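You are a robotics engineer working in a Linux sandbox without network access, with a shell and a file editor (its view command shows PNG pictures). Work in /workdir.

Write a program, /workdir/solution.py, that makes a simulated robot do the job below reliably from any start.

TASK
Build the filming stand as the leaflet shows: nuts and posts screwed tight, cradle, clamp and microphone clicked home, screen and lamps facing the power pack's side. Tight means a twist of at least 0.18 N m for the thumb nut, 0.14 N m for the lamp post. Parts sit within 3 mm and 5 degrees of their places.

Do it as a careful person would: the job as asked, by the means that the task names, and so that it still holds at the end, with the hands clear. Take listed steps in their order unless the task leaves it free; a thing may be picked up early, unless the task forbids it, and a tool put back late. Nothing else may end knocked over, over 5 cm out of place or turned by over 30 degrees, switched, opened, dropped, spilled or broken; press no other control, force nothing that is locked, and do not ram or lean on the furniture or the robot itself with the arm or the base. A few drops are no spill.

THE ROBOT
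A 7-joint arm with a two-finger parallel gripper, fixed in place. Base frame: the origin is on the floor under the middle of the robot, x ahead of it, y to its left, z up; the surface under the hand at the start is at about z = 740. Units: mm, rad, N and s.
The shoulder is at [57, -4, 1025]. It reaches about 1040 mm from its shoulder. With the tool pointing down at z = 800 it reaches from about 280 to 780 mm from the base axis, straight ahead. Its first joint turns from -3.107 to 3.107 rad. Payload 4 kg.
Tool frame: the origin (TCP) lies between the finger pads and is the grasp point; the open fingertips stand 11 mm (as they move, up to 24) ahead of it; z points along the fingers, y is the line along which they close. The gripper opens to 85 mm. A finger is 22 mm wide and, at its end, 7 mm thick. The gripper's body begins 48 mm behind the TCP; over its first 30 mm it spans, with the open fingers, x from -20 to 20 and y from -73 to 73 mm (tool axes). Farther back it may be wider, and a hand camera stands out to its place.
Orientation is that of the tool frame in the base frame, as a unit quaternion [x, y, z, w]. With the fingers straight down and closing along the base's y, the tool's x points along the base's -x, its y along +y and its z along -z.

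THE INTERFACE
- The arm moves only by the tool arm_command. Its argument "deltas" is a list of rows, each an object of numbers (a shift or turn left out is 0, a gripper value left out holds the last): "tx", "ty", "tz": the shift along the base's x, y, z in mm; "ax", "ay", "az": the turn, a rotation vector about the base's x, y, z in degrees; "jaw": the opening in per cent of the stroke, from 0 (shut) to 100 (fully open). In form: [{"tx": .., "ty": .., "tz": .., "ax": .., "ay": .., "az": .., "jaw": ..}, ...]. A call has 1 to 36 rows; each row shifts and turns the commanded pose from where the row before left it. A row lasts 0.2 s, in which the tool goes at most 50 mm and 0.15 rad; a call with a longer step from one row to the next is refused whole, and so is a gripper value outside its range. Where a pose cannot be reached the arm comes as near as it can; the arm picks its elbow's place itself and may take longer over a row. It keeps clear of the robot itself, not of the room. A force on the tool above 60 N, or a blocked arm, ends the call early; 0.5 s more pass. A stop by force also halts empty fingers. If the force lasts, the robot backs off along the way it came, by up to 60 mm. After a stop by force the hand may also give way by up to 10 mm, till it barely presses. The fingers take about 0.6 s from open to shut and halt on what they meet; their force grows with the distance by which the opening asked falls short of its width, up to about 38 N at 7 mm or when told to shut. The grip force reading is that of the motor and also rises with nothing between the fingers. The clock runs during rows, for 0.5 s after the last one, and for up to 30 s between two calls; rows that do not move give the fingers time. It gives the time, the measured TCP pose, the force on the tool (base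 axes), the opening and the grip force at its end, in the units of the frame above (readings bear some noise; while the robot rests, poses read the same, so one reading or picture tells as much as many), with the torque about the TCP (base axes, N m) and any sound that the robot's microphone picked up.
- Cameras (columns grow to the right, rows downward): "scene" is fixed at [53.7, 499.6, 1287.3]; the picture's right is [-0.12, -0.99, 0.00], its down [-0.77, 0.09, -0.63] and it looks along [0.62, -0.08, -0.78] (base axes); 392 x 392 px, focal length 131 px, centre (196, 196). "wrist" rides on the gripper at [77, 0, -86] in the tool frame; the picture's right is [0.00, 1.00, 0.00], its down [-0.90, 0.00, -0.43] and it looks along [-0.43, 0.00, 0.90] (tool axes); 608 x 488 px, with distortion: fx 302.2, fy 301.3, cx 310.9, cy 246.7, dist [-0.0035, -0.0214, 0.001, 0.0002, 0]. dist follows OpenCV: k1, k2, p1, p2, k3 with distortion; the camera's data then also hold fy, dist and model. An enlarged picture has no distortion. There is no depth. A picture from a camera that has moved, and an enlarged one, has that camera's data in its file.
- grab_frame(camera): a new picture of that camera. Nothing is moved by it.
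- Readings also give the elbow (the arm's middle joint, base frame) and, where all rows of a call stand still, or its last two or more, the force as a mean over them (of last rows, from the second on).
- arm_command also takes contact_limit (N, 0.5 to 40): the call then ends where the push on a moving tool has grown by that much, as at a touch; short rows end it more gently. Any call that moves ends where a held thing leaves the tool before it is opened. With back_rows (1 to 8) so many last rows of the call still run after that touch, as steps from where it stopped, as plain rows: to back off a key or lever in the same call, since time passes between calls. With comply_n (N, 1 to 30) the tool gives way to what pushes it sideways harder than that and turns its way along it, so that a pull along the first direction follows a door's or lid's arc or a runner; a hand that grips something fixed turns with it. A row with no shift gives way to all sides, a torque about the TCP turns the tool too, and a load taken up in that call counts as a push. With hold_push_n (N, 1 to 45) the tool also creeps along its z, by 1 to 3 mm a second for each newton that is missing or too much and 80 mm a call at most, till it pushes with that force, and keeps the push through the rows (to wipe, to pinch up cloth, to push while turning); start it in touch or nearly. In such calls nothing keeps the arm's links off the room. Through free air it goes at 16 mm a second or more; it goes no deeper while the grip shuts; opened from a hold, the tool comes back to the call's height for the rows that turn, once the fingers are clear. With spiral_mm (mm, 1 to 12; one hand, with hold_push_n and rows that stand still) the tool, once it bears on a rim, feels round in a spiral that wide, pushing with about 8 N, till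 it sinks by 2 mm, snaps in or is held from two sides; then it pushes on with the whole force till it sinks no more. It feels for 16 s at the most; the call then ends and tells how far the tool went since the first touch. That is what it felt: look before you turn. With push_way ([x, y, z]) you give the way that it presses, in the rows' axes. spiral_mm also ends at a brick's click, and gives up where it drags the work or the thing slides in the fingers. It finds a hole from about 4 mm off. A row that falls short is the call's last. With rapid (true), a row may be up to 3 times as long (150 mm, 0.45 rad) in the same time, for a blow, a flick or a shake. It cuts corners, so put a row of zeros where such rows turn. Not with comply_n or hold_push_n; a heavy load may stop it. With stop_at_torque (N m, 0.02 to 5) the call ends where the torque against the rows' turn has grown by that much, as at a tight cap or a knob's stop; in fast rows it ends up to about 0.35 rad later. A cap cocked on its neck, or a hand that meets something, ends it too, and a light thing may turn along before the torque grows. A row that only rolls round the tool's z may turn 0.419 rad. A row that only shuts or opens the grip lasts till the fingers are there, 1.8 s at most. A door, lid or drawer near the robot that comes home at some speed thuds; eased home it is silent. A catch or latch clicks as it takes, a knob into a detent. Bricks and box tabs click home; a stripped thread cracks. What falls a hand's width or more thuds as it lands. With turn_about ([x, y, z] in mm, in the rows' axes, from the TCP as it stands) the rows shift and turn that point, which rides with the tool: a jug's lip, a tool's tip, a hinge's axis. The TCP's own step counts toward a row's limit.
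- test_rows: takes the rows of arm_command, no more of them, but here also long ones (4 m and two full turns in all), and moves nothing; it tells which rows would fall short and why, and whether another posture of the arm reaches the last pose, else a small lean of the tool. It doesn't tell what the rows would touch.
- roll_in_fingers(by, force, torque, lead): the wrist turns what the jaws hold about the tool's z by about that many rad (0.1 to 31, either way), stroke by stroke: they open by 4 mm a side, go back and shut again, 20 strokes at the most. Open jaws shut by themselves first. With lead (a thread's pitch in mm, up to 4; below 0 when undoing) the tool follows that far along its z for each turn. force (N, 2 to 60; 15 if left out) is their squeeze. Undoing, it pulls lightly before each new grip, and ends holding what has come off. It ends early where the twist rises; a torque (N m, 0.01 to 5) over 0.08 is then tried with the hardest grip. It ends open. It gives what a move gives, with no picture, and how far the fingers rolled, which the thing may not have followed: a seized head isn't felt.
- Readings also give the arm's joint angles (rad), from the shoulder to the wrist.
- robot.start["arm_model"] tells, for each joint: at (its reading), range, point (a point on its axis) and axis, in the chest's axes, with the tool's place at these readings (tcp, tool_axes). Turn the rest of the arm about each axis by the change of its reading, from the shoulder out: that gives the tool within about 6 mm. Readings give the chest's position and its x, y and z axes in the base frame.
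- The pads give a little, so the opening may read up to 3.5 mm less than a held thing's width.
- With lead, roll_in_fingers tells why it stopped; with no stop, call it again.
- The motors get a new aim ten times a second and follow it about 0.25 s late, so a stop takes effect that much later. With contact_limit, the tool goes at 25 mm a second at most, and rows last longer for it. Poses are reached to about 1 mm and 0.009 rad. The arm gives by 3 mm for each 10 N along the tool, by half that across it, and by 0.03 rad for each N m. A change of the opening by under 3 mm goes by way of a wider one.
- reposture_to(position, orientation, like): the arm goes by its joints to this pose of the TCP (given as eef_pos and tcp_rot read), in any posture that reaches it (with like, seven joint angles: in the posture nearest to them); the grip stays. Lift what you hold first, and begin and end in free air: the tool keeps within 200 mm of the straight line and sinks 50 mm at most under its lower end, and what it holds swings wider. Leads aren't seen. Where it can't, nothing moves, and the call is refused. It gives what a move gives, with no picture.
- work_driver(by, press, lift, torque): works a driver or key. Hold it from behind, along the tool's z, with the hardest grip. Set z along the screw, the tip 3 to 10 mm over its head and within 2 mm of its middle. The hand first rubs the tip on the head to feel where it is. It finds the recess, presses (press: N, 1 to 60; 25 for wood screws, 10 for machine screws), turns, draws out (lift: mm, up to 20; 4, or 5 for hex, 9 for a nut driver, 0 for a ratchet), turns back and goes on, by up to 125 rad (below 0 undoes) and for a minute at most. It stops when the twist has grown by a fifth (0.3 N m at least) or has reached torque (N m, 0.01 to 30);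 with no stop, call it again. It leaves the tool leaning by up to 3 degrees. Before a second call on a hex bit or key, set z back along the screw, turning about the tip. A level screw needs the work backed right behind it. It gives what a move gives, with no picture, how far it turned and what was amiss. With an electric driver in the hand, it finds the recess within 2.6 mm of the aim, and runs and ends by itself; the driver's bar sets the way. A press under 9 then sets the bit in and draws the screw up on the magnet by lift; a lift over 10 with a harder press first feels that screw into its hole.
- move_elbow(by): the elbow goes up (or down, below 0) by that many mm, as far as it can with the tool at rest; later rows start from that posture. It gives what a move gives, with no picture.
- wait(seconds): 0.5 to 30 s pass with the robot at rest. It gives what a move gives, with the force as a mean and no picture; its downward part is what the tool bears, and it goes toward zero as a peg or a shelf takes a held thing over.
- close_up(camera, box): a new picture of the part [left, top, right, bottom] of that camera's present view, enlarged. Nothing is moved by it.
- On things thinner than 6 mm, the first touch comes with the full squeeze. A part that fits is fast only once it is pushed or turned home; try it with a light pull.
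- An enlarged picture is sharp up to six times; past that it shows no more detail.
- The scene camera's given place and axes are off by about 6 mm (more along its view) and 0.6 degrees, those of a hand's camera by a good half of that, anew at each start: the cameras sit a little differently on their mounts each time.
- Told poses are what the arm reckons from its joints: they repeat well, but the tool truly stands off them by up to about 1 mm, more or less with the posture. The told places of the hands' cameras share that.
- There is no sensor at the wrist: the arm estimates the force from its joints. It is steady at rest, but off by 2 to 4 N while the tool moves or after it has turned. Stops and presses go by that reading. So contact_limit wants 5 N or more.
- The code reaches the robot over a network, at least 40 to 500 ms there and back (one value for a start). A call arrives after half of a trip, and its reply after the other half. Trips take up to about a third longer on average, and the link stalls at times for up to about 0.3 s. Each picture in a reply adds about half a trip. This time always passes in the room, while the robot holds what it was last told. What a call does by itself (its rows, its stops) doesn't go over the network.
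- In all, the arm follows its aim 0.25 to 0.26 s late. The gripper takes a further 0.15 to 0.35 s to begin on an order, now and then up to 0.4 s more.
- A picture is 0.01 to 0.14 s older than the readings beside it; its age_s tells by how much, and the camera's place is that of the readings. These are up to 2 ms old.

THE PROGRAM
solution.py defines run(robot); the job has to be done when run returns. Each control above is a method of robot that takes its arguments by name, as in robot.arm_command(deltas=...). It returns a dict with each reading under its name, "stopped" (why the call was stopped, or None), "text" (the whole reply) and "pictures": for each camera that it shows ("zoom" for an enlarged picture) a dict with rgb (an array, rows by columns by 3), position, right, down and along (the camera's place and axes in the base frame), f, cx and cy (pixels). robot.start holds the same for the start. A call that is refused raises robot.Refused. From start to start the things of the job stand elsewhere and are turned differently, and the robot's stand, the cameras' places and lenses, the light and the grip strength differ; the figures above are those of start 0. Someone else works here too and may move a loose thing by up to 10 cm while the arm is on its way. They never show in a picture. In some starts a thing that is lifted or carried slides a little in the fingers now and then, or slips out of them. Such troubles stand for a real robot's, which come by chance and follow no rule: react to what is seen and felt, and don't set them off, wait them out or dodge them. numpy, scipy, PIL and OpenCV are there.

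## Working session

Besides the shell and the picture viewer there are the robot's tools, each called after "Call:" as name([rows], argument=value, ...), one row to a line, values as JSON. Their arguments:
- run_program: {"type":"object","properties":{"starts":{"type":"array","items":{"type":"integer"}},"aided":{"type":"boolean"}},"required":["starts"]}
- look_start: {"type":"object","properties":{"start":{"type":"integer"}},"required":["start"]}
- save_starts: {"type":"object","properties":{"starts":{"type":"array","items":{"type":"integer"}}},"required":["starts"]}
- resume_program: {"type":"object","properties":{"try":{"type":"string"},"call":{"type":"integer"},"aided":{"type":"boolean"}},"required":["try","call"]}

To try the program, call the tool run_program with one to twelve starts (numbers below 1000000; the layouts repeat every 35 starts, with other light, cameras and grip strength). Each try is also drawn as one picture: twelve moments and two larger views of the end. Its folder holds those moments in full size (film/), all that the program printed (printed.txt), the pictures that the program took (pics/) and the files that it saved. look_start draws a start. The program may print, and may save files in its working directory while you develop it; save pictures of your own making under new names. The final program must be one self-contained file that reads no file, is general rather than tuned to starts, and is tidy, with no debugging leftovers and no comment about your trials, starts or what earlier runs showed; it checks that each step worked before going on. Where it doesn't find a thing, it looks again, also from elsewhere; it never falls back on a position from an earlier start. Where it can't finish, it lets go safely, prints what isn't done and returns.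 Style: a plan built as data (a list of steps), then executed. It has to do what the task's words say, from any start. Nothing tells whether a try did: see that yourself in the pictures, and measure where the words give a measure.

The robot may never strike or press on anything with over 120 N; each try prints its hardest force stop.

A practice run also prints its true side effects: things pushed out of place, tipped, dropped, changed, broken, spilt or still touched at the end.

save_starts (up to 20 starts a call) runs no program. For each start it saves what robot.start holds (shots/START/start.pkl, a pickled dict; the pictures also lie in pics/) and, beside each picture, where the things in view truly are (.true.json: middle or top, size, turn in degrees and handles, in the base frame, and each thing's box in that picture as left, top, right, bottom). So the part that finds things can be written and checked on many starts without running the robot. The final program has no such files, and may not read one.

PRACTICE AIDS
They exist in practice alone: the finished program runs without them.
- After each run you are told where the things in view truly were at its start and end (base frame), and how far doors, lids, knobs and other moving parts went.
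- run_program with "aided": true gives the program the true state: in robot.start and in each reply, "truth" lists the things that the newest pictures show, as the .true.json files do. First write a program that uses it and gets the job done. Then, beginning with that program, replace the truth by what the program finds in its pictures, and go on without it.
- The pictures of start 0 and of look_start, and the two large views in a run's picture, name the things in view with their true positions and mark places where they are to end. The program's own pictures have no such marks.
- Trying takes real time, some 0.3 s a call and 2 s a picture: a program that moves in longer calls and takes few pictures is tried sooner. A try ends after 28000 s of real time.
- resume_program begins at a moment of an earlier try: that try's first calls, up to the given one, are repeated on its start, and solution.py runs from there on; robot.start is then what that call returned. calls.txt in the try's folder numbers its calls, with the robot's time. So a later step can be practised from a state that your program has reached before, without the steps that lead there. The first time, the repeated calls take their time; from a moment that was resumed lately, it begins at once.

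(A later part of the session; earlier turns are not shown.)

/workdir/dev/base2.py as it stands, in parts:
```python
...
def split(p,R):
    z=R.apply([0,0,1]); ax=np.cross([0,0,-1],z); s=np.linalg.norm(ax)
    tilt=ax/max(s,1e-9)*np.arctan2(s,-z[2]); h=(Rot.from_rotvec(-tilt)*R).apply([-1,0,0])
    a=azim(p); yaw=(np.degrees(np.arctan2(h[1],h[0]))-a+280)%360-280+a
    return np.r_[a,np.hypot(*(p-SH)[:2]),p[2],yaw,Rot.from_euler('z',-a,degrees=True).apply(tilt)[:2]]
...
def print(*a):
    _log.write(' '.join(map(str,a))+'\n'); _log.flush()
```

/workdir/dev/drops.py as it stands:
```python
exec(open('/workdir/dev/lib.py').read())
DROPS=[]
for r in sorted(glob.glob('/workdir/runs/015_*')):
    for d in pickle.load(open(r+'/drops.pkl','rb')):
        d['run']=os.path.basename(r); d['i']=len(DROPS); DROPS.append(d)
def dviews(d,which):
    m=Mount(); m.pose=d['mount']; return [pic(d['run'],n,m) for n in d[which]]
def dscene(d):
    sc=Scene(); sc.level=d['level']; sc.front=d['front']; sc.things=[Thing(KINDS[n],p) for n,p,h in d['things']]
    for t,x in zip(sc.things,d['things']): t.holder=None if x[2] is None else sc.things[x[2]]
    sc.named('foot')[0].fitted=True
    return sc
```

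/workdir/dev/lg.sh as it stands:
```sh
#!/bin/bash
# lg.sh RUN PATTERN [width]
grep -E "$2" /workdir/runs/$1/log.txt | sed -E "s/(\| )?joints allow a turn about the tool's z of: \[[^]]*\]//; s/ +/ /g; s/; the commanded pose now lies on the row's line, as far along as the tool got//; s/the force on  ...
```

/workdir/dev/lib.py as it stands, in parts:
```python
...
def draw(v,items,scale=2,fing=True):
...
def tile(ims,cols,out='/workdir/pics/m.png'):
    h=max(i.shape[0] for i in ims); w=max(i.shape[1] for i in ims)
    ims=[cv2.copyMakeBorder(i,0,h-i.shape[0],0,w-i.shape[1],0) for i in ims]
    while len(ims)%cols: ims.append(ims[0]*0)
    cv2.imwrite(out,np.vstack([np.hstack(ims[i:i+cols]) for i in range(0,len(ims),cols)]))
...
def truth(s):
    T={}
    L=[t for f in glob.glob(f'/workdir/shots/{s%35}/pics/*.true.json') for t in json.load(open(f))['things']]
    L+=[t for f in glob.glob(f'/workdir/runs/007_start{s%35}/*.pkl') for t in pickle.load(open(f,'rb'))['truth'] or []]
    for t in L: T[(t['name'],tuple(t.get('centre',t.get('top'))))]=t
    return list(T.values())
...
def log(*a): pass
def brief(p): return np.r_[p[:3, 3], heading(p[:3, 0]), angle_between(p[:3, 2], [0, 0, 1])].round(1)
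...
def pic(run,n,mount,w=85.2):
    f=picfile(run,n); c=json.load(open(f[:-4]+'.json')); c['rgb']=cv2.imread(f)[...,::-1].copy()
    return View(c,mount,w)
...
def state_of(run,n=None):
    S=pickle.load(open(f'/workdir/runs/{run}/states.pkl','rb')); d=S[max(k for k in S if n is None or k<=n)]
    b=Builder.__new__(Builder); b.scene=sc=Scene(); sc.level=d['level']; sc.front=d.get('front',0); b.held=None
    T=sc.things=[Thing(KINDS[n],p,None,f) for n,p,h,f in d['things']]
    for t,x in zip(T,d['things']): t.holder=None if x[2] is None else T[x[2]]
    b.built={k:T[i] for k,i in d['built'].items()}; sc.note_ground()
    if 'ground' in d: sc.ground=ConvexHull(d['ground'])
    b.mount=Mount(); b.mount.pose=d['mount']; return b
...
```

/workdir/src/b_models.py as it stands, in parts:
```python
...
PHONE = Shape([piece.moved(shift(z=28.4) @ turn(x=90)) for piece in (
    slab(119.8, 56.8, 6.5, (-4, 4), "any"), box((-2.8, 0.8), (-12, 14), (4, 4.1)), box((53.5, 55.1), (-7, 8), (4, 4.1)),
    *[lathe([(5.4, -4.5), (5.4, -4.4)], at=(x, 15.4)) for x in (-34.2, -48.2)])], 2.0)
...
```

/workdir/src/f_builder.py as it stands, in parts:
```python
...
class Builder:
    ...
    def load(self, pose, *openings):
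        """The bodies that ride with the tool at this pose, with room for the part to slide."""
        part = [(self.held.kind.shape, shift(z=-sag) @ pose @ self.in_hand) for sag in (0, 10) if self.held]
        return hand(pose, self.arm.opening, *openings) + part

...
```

```bash
cd /workdir && python3 - <<'E'
import json,glob,collections
N=collections.defaultdict(list)
for s in range(35):
    seen={}
    for f in glob.glob(f'shots/{s}/pics/*.true.json'):
        for t in json.load(open(f))['things']: seen[(t['name'],tuple(t.get('centre',t.get('top'))))]=t
    foot=[t for t in seen.values() if t['name']=='stand foot']
    for t in seen.values(): N[t['name']].append((s,t,foot[0] if foot else None))
import numpy as np
for n,L in N.items():
    print(n,len(L), L[0][1].get('size'))
for n in N:
    if 'loan' in n:
        for s,t,f in N[n][:14]:
            if f:
                d=np.array(t['centre'])-f['centre']; a=np.radians(f['yaw']); print(s,n,t['centre'],t.get('tilt'),t.get('yaw'),np.round([d[0]*np.cos(a)+d[1]*np.sin(a),-d[0]*np.sin(a)+d[1]*np.cos(a)]))
E
for r in 105 107 109 111 113; do echo == $r; dev/lg.sh 018_start$r "glimpsed phone|pinned phone|TROUBLE|INDUCED" 150 | head -30; done
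```

```text
cross bar 35 [326.0, 30.0, 17.0]
spacer tube 59 [22.0, 22.0, 35.0]
video lamp 70 [56.0, 34.0, 48.0]
warm filter 61 [50.0, 2.0, 58.0]
filming phone 35 [122.0, 8.0, 57.0]
foam windscreen 30 [30.0, 30.0, 31.0]
power pack 35 [80.0, 30.0, 24.0]
shutter remote 32 [30.0, 30.0, 15.0]
thumb nut 60 [28.0, 28.0, 15.0]
lamp post 69 [23.0, 23.0, 56.0]
phone cradle 35 [138.0, 22.0, 52.0]
top clamp 14 [50.0, 17.0, 23.0]
stand foot 5 [230.0, 130.0, 71.0]
bar rest 2 [50.0, 200.0, 11.0]
filter block 4 [160.0, 50.0, 20.0]
microphone 7 [19.0, 19.0, 49.0]
microphone block 1 [40.0, 40.0, 14.0]
leaflet 1 [420.0, 193.0, 265.0]
== 105
[115 275] TROUBLE the thumb nut has moved
[404 1123] INDUCED left filter 10 5 27 [529.8 326.3 974.6 41.7 179.8]
[404 1123] TROUBLE the filter has slipped out
[445 1267] TROUBLE the fingers missed the filter
[569 1600] TROUBLE the phone does not sit right
[599 1703] pinned phone 0.26 [429.9 347. 800.3 134.7 0.8] None v599b
[618 1766] TROUBLE the phone does not sit right
[648 1869] pinned phone 0.27 [430.2 347.6 800.7 -45.7 1.1] None v648b
[663 1917] INDUCED clamp 2 5 19 [269.6 287. 907. 41.7 180. ]
[663 1917] TROUBLE the clamp has slipped out
[731 2140] INDUCED microphone 3 7 16 [173.9 481.4 979.1 73.7 179.8]
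[731 2140] TROUBLE the microphone has slipped out
[800 2349] INDUCED windscreen 2 5 18 [227.8 687.3 900.1 115.5 175.1]
[800 2349] TROUBLE the windscreen has slipped out
[847 2526] TROUBLE the windscreen has moved
[881 2654] TROUBLE the windscreen has moved
[915 2778] TROUBLE the windscreen has moved
[949 2899] TROUBLE the windscreen has moved
[983 3025] TROUBLE the windscreen has moved
[1017 3152] TROUBLE the windscreen has moved
[1051 3282] TROUBLE the windscreen has moved
[1085 3411] TROUBLE the windscreen has moved
== 107
[429 996] INDUCED left filter 3 6 12 [679.4 316.5 981. 43.1 170.1]
[429 996] TROUBLE the filter has slipped out
[551 1297] INDUCED phone 1 6 33 [333. 654.8 944.8 142.5 160.1]
[551 1297] TROUBLE the phone has slipped out
[563 1325] glimpsed phone 0.56 [326.4 665.8 747.7 -34.7 79.1]
[570 1373] pinned phone 0.48 [326.8 666.4 748. -34.5 80.8] None v570c
[595 1462] pinned phone 0.48 [326.5 666.2 749.2 -34.5 83.7] None v595c
[595 1462] TROUBLE the phone can't be grasped where it is
[626 1578] pinned phone 0.47 [326.8 666.1 749.4 -34.6 83.8] None v626c
[626 1578] TROUBLE the phone can't be grasped where it is
[657 1696] pinned phone 0.45 [326.8 665.7 750.3 -34.7 84.1] None v657c
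[657 1696] TROUBLE the phone can't be grasped where it is
[688 1814] pinned phone 0.48 [326.6 666.1 749.3 -34.5 83.7] None v688c
[688 1814] TROUBLE the phone can't be grasped where it is
[719 1935] pinned phone 0.45 [326.5 666. 749.8 -34.6 84.4] None v719c
[719 1935] TROUBLE the phone can't be grasped where it is
[750 2055] pinned phone 0.45 [326.6 666.1 749.3 -34.7 83.9] None v750c
[750 2055] TROUBLE the phone can't be grasped where it is
[781 2175] pinned phone 0.51 [327. 666.3 749.6 -34.6 83.3] None v781c
[781 2175] TROUBLE the phone can't be grasped where it is
[812 2293] pinned phone 0.46 [326.4 666.2 749.2 -34.6 83.7] None v812c
[812 2293] TROUBLE the phone can't be grasped where it is
== 109
[453 1162] INDUCED left filter 12 6 28 [558.9 413.3 987.1 51.5 172.9]
[453 1162] TROUBLE the filter has slipped out
[494 1312] TROUBLE the fingers missed the filter
[549 1449] TROUBLE the filter can't be grasped where it is
[575 1547] TROUBLE the filter can't be grasped where it is
[606 1660] TROUBLE the filter can't be grasped where it is
[632 1758] TROUBLE the filter can't be grasped where it is
[658 1862] TROUBLE the filter can't be grasped where it is
[689 1981] TROUBLE the filter can't be grasped where it is
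[715 2088] TROUBLE the filter can't be grasped where it is
[746 2204] TROUBLE the filter can't be grasped where it is
[772 2307] TROUBLE the filter can't be grasped where it is
[788 2372] INDUCED phone 5 7 30 [357.4 623.6 982.9 1.5 175.2]
[788 2372] TROUBLE the phone has slipped out
[800 2403] glimpsed phone 0.52 [346.6 696.7 764.6 -13.4 111.7]
[807 2455] pinned phone 0.44 [347.3 699.2 765.8 -13.4 114.5] None v807c
[827 2526] pinned phone 0.43 [347.5 699.2 765.9 -13.4 114.5] None v827c
[827 2526] TROUBLE the phone can't be grasped where it is
[853 2636] pinned phone 0.41 [347.7 699. 766.5 -12.9 114.6] None v853c
[853 2636] TROUBLE the phone can't be grasped where it is
[879 2747] pinned phone 0.42 [346.7 697.7 765.5 -13.6 112.4] None v879c
[879 2747] TROUBLE the phone can't be grasped where it is
[905 2859] pinned phone 0.42 [347.3 699.3 766.2 -13.5 114.7] None v905c
[905 2859] TROUBLE the phone can't be grasped where it is
[931 2972] pinned phone 0.41 [347.3 698.7 766.9 -13.2 114.8] None v931c
[931 2972] TROUBLE the phone can't be grasped where it is
[957 3082] pinned phone 0.40 [346.8 697.6 765.7 -13.6 112.5] None v957c
[957 3082] TROUBLE the phone can't be grasped where it is
[988 3206] pinned phone 0.41 [347.6 698.7 766.7 -12.9 114.7] None v988c
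[988 3206] TROUBLE the phone can't be grasped where it is
== 111
[122 301] TROUBLE the cross bar does not sit right
[205 543] TROUBLE the thumb nut has moved
[360 974] INDUCED cradle 3 5 14 [535.7 144.5 910.6 94.1 180. ]
[360 974] TROUBLE the cradle has slipped out
[441 1213] TROUBLE the right lamp post has moved
[479 1301] INDUCED left filter 15 5 27 [ 639. -199.9 957.7 -42.8 179.7]
[479 1301] TROUBLE the filter has slipped out
[632 1828] TROUBLE the phone does not sit right
[662 1921] pinned phone 0.30 [500.7 -10.9 801.3 89.4 0.4] None v662b
[681 1976] TROUBLE the phone does not sit right
[711 2071] pinned phone 0.29 [500.7 -11. 801. 89.3 0.4] None v711b
[730 2127] TROUBLE the phone does not sit right
[760 2223] pinned phone 0.32 [501.4 -12. 801.5 88.9 1.6] None v760b
[779 2279] TROUBLE the phone does not sit right
[809 2376] pinned phone 0.28 [501.1 -10.6 800.9 89.4 0.5] None v809b
[829 2450] TROUBLE the phone does not sit right
[859 2544] pinned phone 0.29 [501. -10.3 800.8 89.2 0.3] None v859b
[878 2596] TROUBLE the phone does not sit right
[908 2690] pinned phone 0.31 [501. -10.5 801.3 89.5 0.5] None v908b
[927 2747] TROUBLE the phone does not sit right
[957 2842] pinned phone 0.35 [501. -9.8 858.3 -90.5 179.9] None v957b
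[977 2922] pinned phone 0.31 [ 524. -262.4 800.3 -139.5 89.3] None v977a
[1013 3017] TROUBLE the phone does not sit right
[1043 3112] pinned phone 0.28 [500.7 -10.7 801.1 89.2 0.4] None v1043b
[1062 3169] TROUBLE the phone does not sit right
== 113
[30 98] TROUBLE the remote has moved
[150 382] TROUBLE the cross bar has slipped out
[458 1352] INDUCED left filter 6 5 31 [627.3 302.1 968.9 -14.2 173.6]
[458 1352] TROUBLE the filter has slipped out
[552 1651] INDUCED right filter 1 6 11 [717.1 179.1 958.5 -51.4 179.8]
[552 1651] TROUBLE the filter has slipped out
[596 1812] TROUBLE the fingers missed the filter
[629 1929] TROUBLE the filter has slipped out
[705 2156] INDUCED phone 5 6 32 [409.1 577.6 968.2 113.3 172.2]
[705 2156] TROUBLE the phone has slipped out
[717 2188] glimpsed phone 0.39 [243.8 780.7 739.6 45.7 31.1]
[723 2231] pinned phone 0.37 [256.4 773. 774.7 44.6 81.9] None v723a
[747 2312] pinned phone 0.48 [ 216.2 812.4 777. -134.6 92.1] None v747a
[750 2348] TROUBLE something is in the way to the phone
[780 2449] pinned phone 0.43 [ 212.4 815.7 776.5 -134.4 91.3] None v780a
[782 2484] TROUBLE the phone has moved
[812 2588] pinned phone 0.40 [257.5 773.9 774.8 44.2 87.5] None v812a
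[815 2626] TROUBLE something is in the way to the phone
[845 2718] pinned phone 0.46 [257.2 772.8 776.2 44.9 85. ] None v845a
[851 2758] TROUBLE the fingers missed the phone
[881 2850] pinned phone 0.46 [ 216.2 812.5 777.2 -134.6 91.9] None v881a
[884 2885] TROUBLE something is in the way to the phone
[914 2986] pinned phone 0.51 [ 215.7 812. 777.5 -134.3 92.1] None v914a
[920 3029] TROUBLE the fingers missed the phone
[950 3134] pinned phone 0.50 [ 215.7 812.2 777.5 -134.2 92.2] None v950a
[953 3172] TROUBLE something is in the way to the phone
[983 3276] pinned phone 0.51 [ 215.7 812.3 777.3 -134.2 92.4] None v983a
[989 3319] TROUBLE the fingers missed the phone
```

View /workdir/start0/pics/000_scene.png

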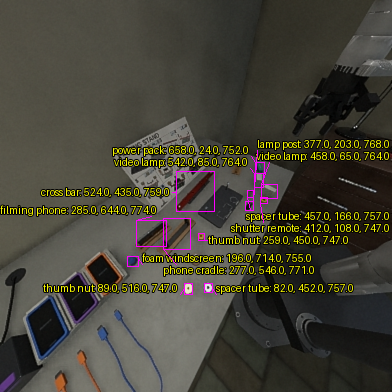

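```bash
cd /workdir && export OMP_NUM_THREADS=1 OPENBLAS_NUM_THREADS=1 && python3 - <<'E'
import pickle
for r,lo,hi in (('113',706,730),('107',552,575),('109',789,810)):
    f=open(f'runs/018_start{r}/truth.pkl','rb')
    while True:
        try: n,t=pickle.load(f)
        except EOFError: break
        if lo<=n<=hi:
            for x in t:
                if 'phone' in x['name'] and 'cradle' not in x['name']: print(r,n,x['name'],x.get('centre'),x.get('tilt'),x.get('yaw'))
E
grep -n close_up runs/018_start113/calls.txt | awk '{print $1}' | cut -d: -f2 | awk '$1>705 && $1<725' | xargs; cat dev/pp.py; python3 dev/pp.py 3 0.8 018_start113 713 715 717 719 721 723
```

```text
113 706 filming phone [384.0, 606.0, 768.0] 0 -46.0
113 706 phone block [402.0, 638.0, 750.0] 0 -44.0
113 707 filming phone [384.0, 606.0, 768.0] 0 -46.0
113 707 phone block [402.0, 638.0, 750.0] 0 -44.0
113 708 filming phone [384.0, 606.0, 768.0] 0 -46.0
113 709 filming phone [384.0, 606.0, 768.0] 0 -46.0
113 709 microphone [241.0, 379.0, 769.0] 0 -24.0
113 710 filming phone [384.0, 606.0, 768.0] 0 -46.0
113 710 microphone [241.0, 379.0, 769.0] 0 -24.0
113 711 filming phone [384.0, 606.0, 768.0] 0 -46.0
113 711 microphone [241.0, 379.0, 769.0] 0 -24.0
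113 712 filming phone [384.0, 606.0, 768.0] 0 -46.0
113 712 microphone [241.0, 379.0, 769.0] 0 -24.0
113 713 filming phone [384.0, 606.0, 768.0] 0 -46.0
113 713 microphone [241.0, 379.0, 769.0] 0 -24.0
113 714 filming phone [384.0, 606.0, 768.0] 0 -46.0
113 714 microphone [241.0, 379.0, 769.0] 0 -24.0
113 715 filming phone [384.0, 606.0, 768.0] 0 -46.0
113 716 filming phone [384.0, 606.0, 768.0] 0 -46.0
113 717 filming phone [384.0, 606.0, 768.0] 0 -46.0
113 717 phone block [402.0, 638.0, 750.0] 0 -44.0
113 718 filming phone [384.0, 606.0, 768.0] 0 -46.0
113 718 loan phone [234.0, 793.0, 773.0] 0 -45.0
113 718 loan phone [177.0, 849.0, 773.0] 0 -45.0
113 719 filming phone [384.0, 606.0, 768.0] 0 -46.0
113 719 loan phone [234.0, 793.0, 773.0] 0 -45.0
113 719 loan phone [177.0, 849.0, 773.0] 0 -45.0
113 720 filming phone [384.0, 606.0, 768.0] 0 -46.0
113 720 loan phone [234.0, 793.0, 773.0] 0 -45.0
113 720 loan phone [177.0, 849.0, 773.0] 0 -45.0
113 721 filming phone [384.0, 606.0, 768.0] 0 -46.0
113 721 loan phone [234.0, 793.0, 773.0] 0 -45.0
113 721 loan phone [177.0, 849.0, 773.0] 0 -45.0
113 721 phone block [402.0, 638.0, 750.0] 0 -44.0
113 722 filming phone [384.0, 606.0, 768.0] 0 -46.0
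113 722 loan phone [234.0, 793.0, 773.0] 0 -45.0
113 722 loan phone [177.0, 849.0, 773.0] 0 -45.0
113 722 phone block [402.0, 638.0, 750.0] 0 -44.0
113 723 filming phone [384.0, 606.0, 768.0] 0 -46.0
113 723 loan phone [234.0, 793.0, 773.0] 0 -45.0
113 723 loan phone [177.0, 849.0, 773.0] 0 -45.0
113 724 filming phone [384.0, 606.0, 768.0] 0 -46.0
113 724 phone block [402.0, 638.0, 750.0] 0 -44.0
113 725 filming phone [384.0, 606.0, 768.0] 0 -46.0
113 726 filming phone [384.0, 606.0, 768.0] 0 -46.0
113 727 filming phone [384.0, 606.0, 768.0] 0 -46.0
113 727 microphone [241.0, 379.0, 769.0] 0 -24.0
113 728 filming phone [384.0, 606.0, 768.0] 0 -46.0
113 728 microphone [241.0, 379.0, 769.0] 0 -24.0
113 729 filming phone [384.0, 606.0, 768.0] 0 -46.0
113 730 filming phone [384.0, 606.0, 768.0] 0 -46.0
107 552 filming phone [310.0, 642.0, 754.0] 83 -35.0
107 553 filming phone [310.0, 642.0, 754.0] 83 -35.0
107 554 filming phone [310.0, 642.0, 754.0] 83 -35.0
107 555 filming phone [310.0, 642.0, 754.0] 83 -35.0
107 556 filming phone [310.0, 642.0, 754.0] 83 -35.0
107 557 filming phone [310.0, 642.0, 754.0] 83 -35.0
107 558 filming phone [310.0, 642.0, 754.0] 83 -35.0
107 559 filming phone [310.0, 642.0, 754.0] 83 -35.0
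107 560 filming phone [310.0, 642.0, 754.0] 83 -35.0
107 561 filming phone [310.0, 642.0, 754.0] 83 -35.0
107 562 filming phone [310.0, 642.0, 754.0] 83 -35.0
107 563 filming phone [310.0, 642.0, 754.0] 83 -35.0
107 564 filming phone [310.0, 642.0, 754.0] 83 -35.0
107 565 filming phone [310.0, 642.0, 754.0] 83 -35.0
107 566 filming phone [310.0, 642.0, 754.0] 83 -35.0
107 567 filming phone [310.0, 642.0, 754.0] 83 -35.0
107 568 filming phone [310.0, 642.0, 754.0] 83 -35.0
107 569 filming phone [310.0, 642.0, 754.0] 83 -35.0
107 570 filming phone [310.0, 642.0, 754.0] 83 -35.0
107 571 filming phone [310.0, 642.0, 754.0] 83 -35.0
107 572 filming phone [310.0, 642.0, 754.0] 83 -35.0
107 573 filming phone [310.0, 642.0, 754.0] 83 -35.0
107 574 filming phone [310.0, 642.0, 754.0] 83 -35.0
107 575 filming phone [310.0, 642.0, 754.0] 83 -35.0
109 789 filming phone [354.0, 724.0, 754.0] 113 -13.0
109 790 filming phone [354.0, 724.0, 754.0] 113 -13.0
109 791 filming phone [354.0, 724.0, 754.0] 113 -13.0
109 792 filming phone [354.0, 724.0, 754.0] 113 -13.0
109 793 filming phone [354.0, 724.0, 754.0] 113 -13.0
109 794 filming phone [354.0, 724.0, 754.0] 113 -13.0
109 795 filming phone [354.0, 724.0, 754.0] 113 -13.0
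109 796 filming phone [354.0, 724.0, 754.0] 113 -13.0
109 797 filming phone [354.0, 724.0, 754.0] 113 -13.0
109 798 filming phone [354.0, 724.0, 754.0] 113 -13.0
109 799 filming phone [354.0, 724.0, 754.0] 113 -13.0
109 800 filming phone [354.0, 724.0, 754.0] 113 -13.0
109 801 filming phone [354.0, 724.0, 754.0] 113 -13.0
109 802 filming phone [354.0, 724.0, 754.0] 113 -13.0
109 803 filming phone [354.0, 724.0, 754.0] 113 -13.0
109 804 filming phone [354.0, 724.0, 754.0] 113 -13.0
109 805 filming phone [354.0, 724.0, 754.0] 113 -13.0
109 806 filming phone [354.0, 724.0, 754.0] 113 -13.0
109 807 filming phone [354.0, 724.0, 754.0] 113 -13.0
109 808 filming phone [354.0, 724.0, 754.0] 113 -13.0
109 809 filming phone [354.0, 724.0, 754.0] 113 -13.0
109 810 filming phone [354.0, 724.0, 754.0] 113 -13.0
709 711 713 715 717 719 721 723
"""pp.py COLS SCALE run n n run n ... : the program's pictures by call number"""
exec(open('/workdir/dev/lib.py').read())
cols=int(sys.argv[1]); sc=float(sys.argv[2]); ims=[]
for a in sys.argv[3:]:
    if 'start' in a: run=a; continue
    im=cv2.imread(picfile(run,int(a)))[::-1,::-1]; im=np.clip(255*(im/255.)**(1/1.4),0,255).astype(np.uint8)
    im=cv2.resize(im,(int(608*sc),int(488*sc)),interpolation=cv2.INTER_AREA); cv2.putText(im,run[4:]+' '+a,(4,14),0,.45,(0,255,255)); ims.append(im)
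tile(ims,cols)
```

View /workdir/pics/m.png

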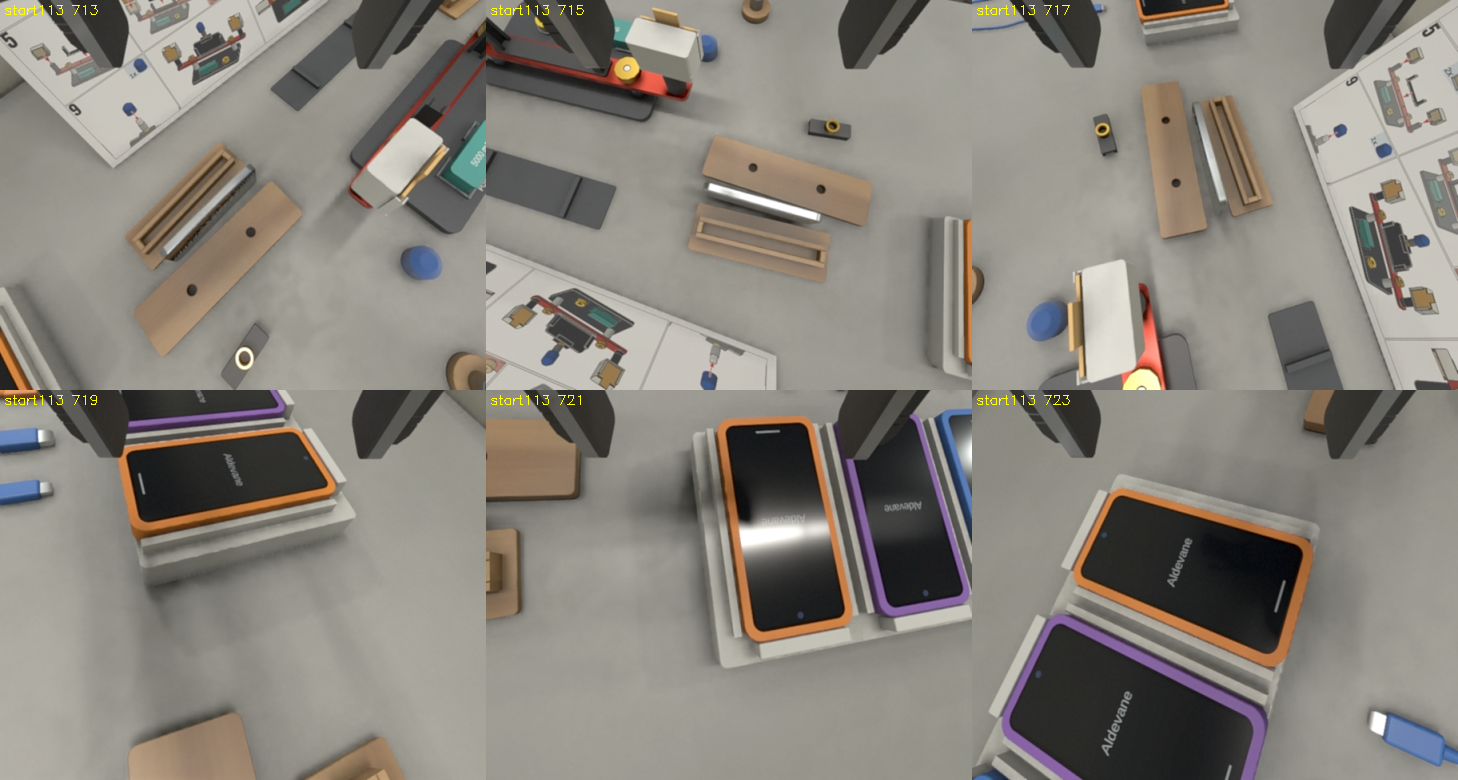

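```bash
cd /workdir && export OMP_NUM_THREADS=1 OPENBLAS_NUM_THREADS=1 && cp -r src dev/src_018 && cat > dev/phones.py <<'E'
exec(open('/workdir/dev/drops.py').read())
import re
R=pickle.load(open('/workdir/dev/found.pkl','rb'))
def snaps(run):
    f=open(f'/workdir/runs/{run}/snaps.pkl','rb'); S={}
    while True:
        try: n,s=pickle.load(f); S[n]=s
        except EOFError: return S
def truth_at(run,n,name):
    f=open(f'/workdir/runs/{run}/truth.pkl','rb'); T=None
    while True:
        try: k,t=pickle.load(f)
        except EOFError: break
        if k<=n: T=([x for x in t if x['name']==name] or [T])[0]
    return T
CASES=[]
for d in DROPS:
    if d['kind']=='phone' and d['close']: CASES.append((f"#{d['i']}",dscene(d),dviews(d,'close'),R['close',d['i']][0][-1],d['truth']))
for r,names in (('105',['v599b','v648b']),('107',['v570c']),('109',['v807c']),('111',['v662b','v957b','v977a','v1043b']),('115',None)):
    run='018_start'+r; S=snaps(run)
    if names is None: names=[l.split()[-1] for l in open(f'/workdir/runs/{run}/log.txt') if 'pinned phone' in l]
    for nm in names:
        n=int(nm[1:-1]); b=state_of(run,n); sc=b.scene; sc.things=[t for t in sc.things if t.kind.name!='phone']
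        calls=[int(l.split()[0]) for l in open(f'/workdir/runs/{run}/calls.txt') if 'close_up' in l]; calls=[c for c in calls if c<=n][-3:]
        CASES.append((r+nm,sc,[pic(run,c,b.mount) for c in calls],S[nm][1],truth_at(run,n,'filming phone')))
E
cat > /tmp/a.py <<'E'
exec(open('/workdir/dev/phones.py').read())
ims=[]
for name,sc,views,pose,t in CASES:
    print(name,brief(pose),t['yaw'],t['tilt'])
    for v in views[::2]:
        im=draw(v,[(PHONE,pose)],1); im=cv2.resize(im,(340,272),interpolation=cv2.INTER_AREA); cv2.putText(im,name,(4,14),0,.45,(0,255,255)); ims.append(im)
tile(ims,6)
E
python3 /tmp/a.py
```

```text
#2 [349.3 604.3 743.9 -46.4  53.1] -47.0 55
#17 [368.1 523.4 738.5 -78.    0.3] -78.0 0
#35 [327.  657.6 743.3 -37.8  73.4] -39.0 75
#52 [ 587.2  469.1  744.  -107.4   73.4] -107.0 73
#69 [ 582.5   90.4  738.7 -129.5    0.3] -129.0 0
#85 [312.  649.9 744.9 -50.4   7.5] -51.0 7
105v599b [429.9 347.  800.3 134.7   0.8] 135.0 0
105v648b [430.2 347.6 800.7 -45.7   1.1] 135.0 0
107v570c [365.1 393.6 753.4 135.3   0. ] -35.0 83
109v807c [399.8 357.5 753.5 135.1   0. ] -13.0 113
111v662b [500.7 -10.9 801.3  89.4   0.4] 90.0 0
111v957b [501.   -9.8 858.3 -90.5 179.9] 90.0 0
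111v977a [ 524.  -262.4  800.3 -139.5   89.3] 135.0 90
111v1043b [500.7 -10.7 801.1  89.2   0.4] 89.0 0
```

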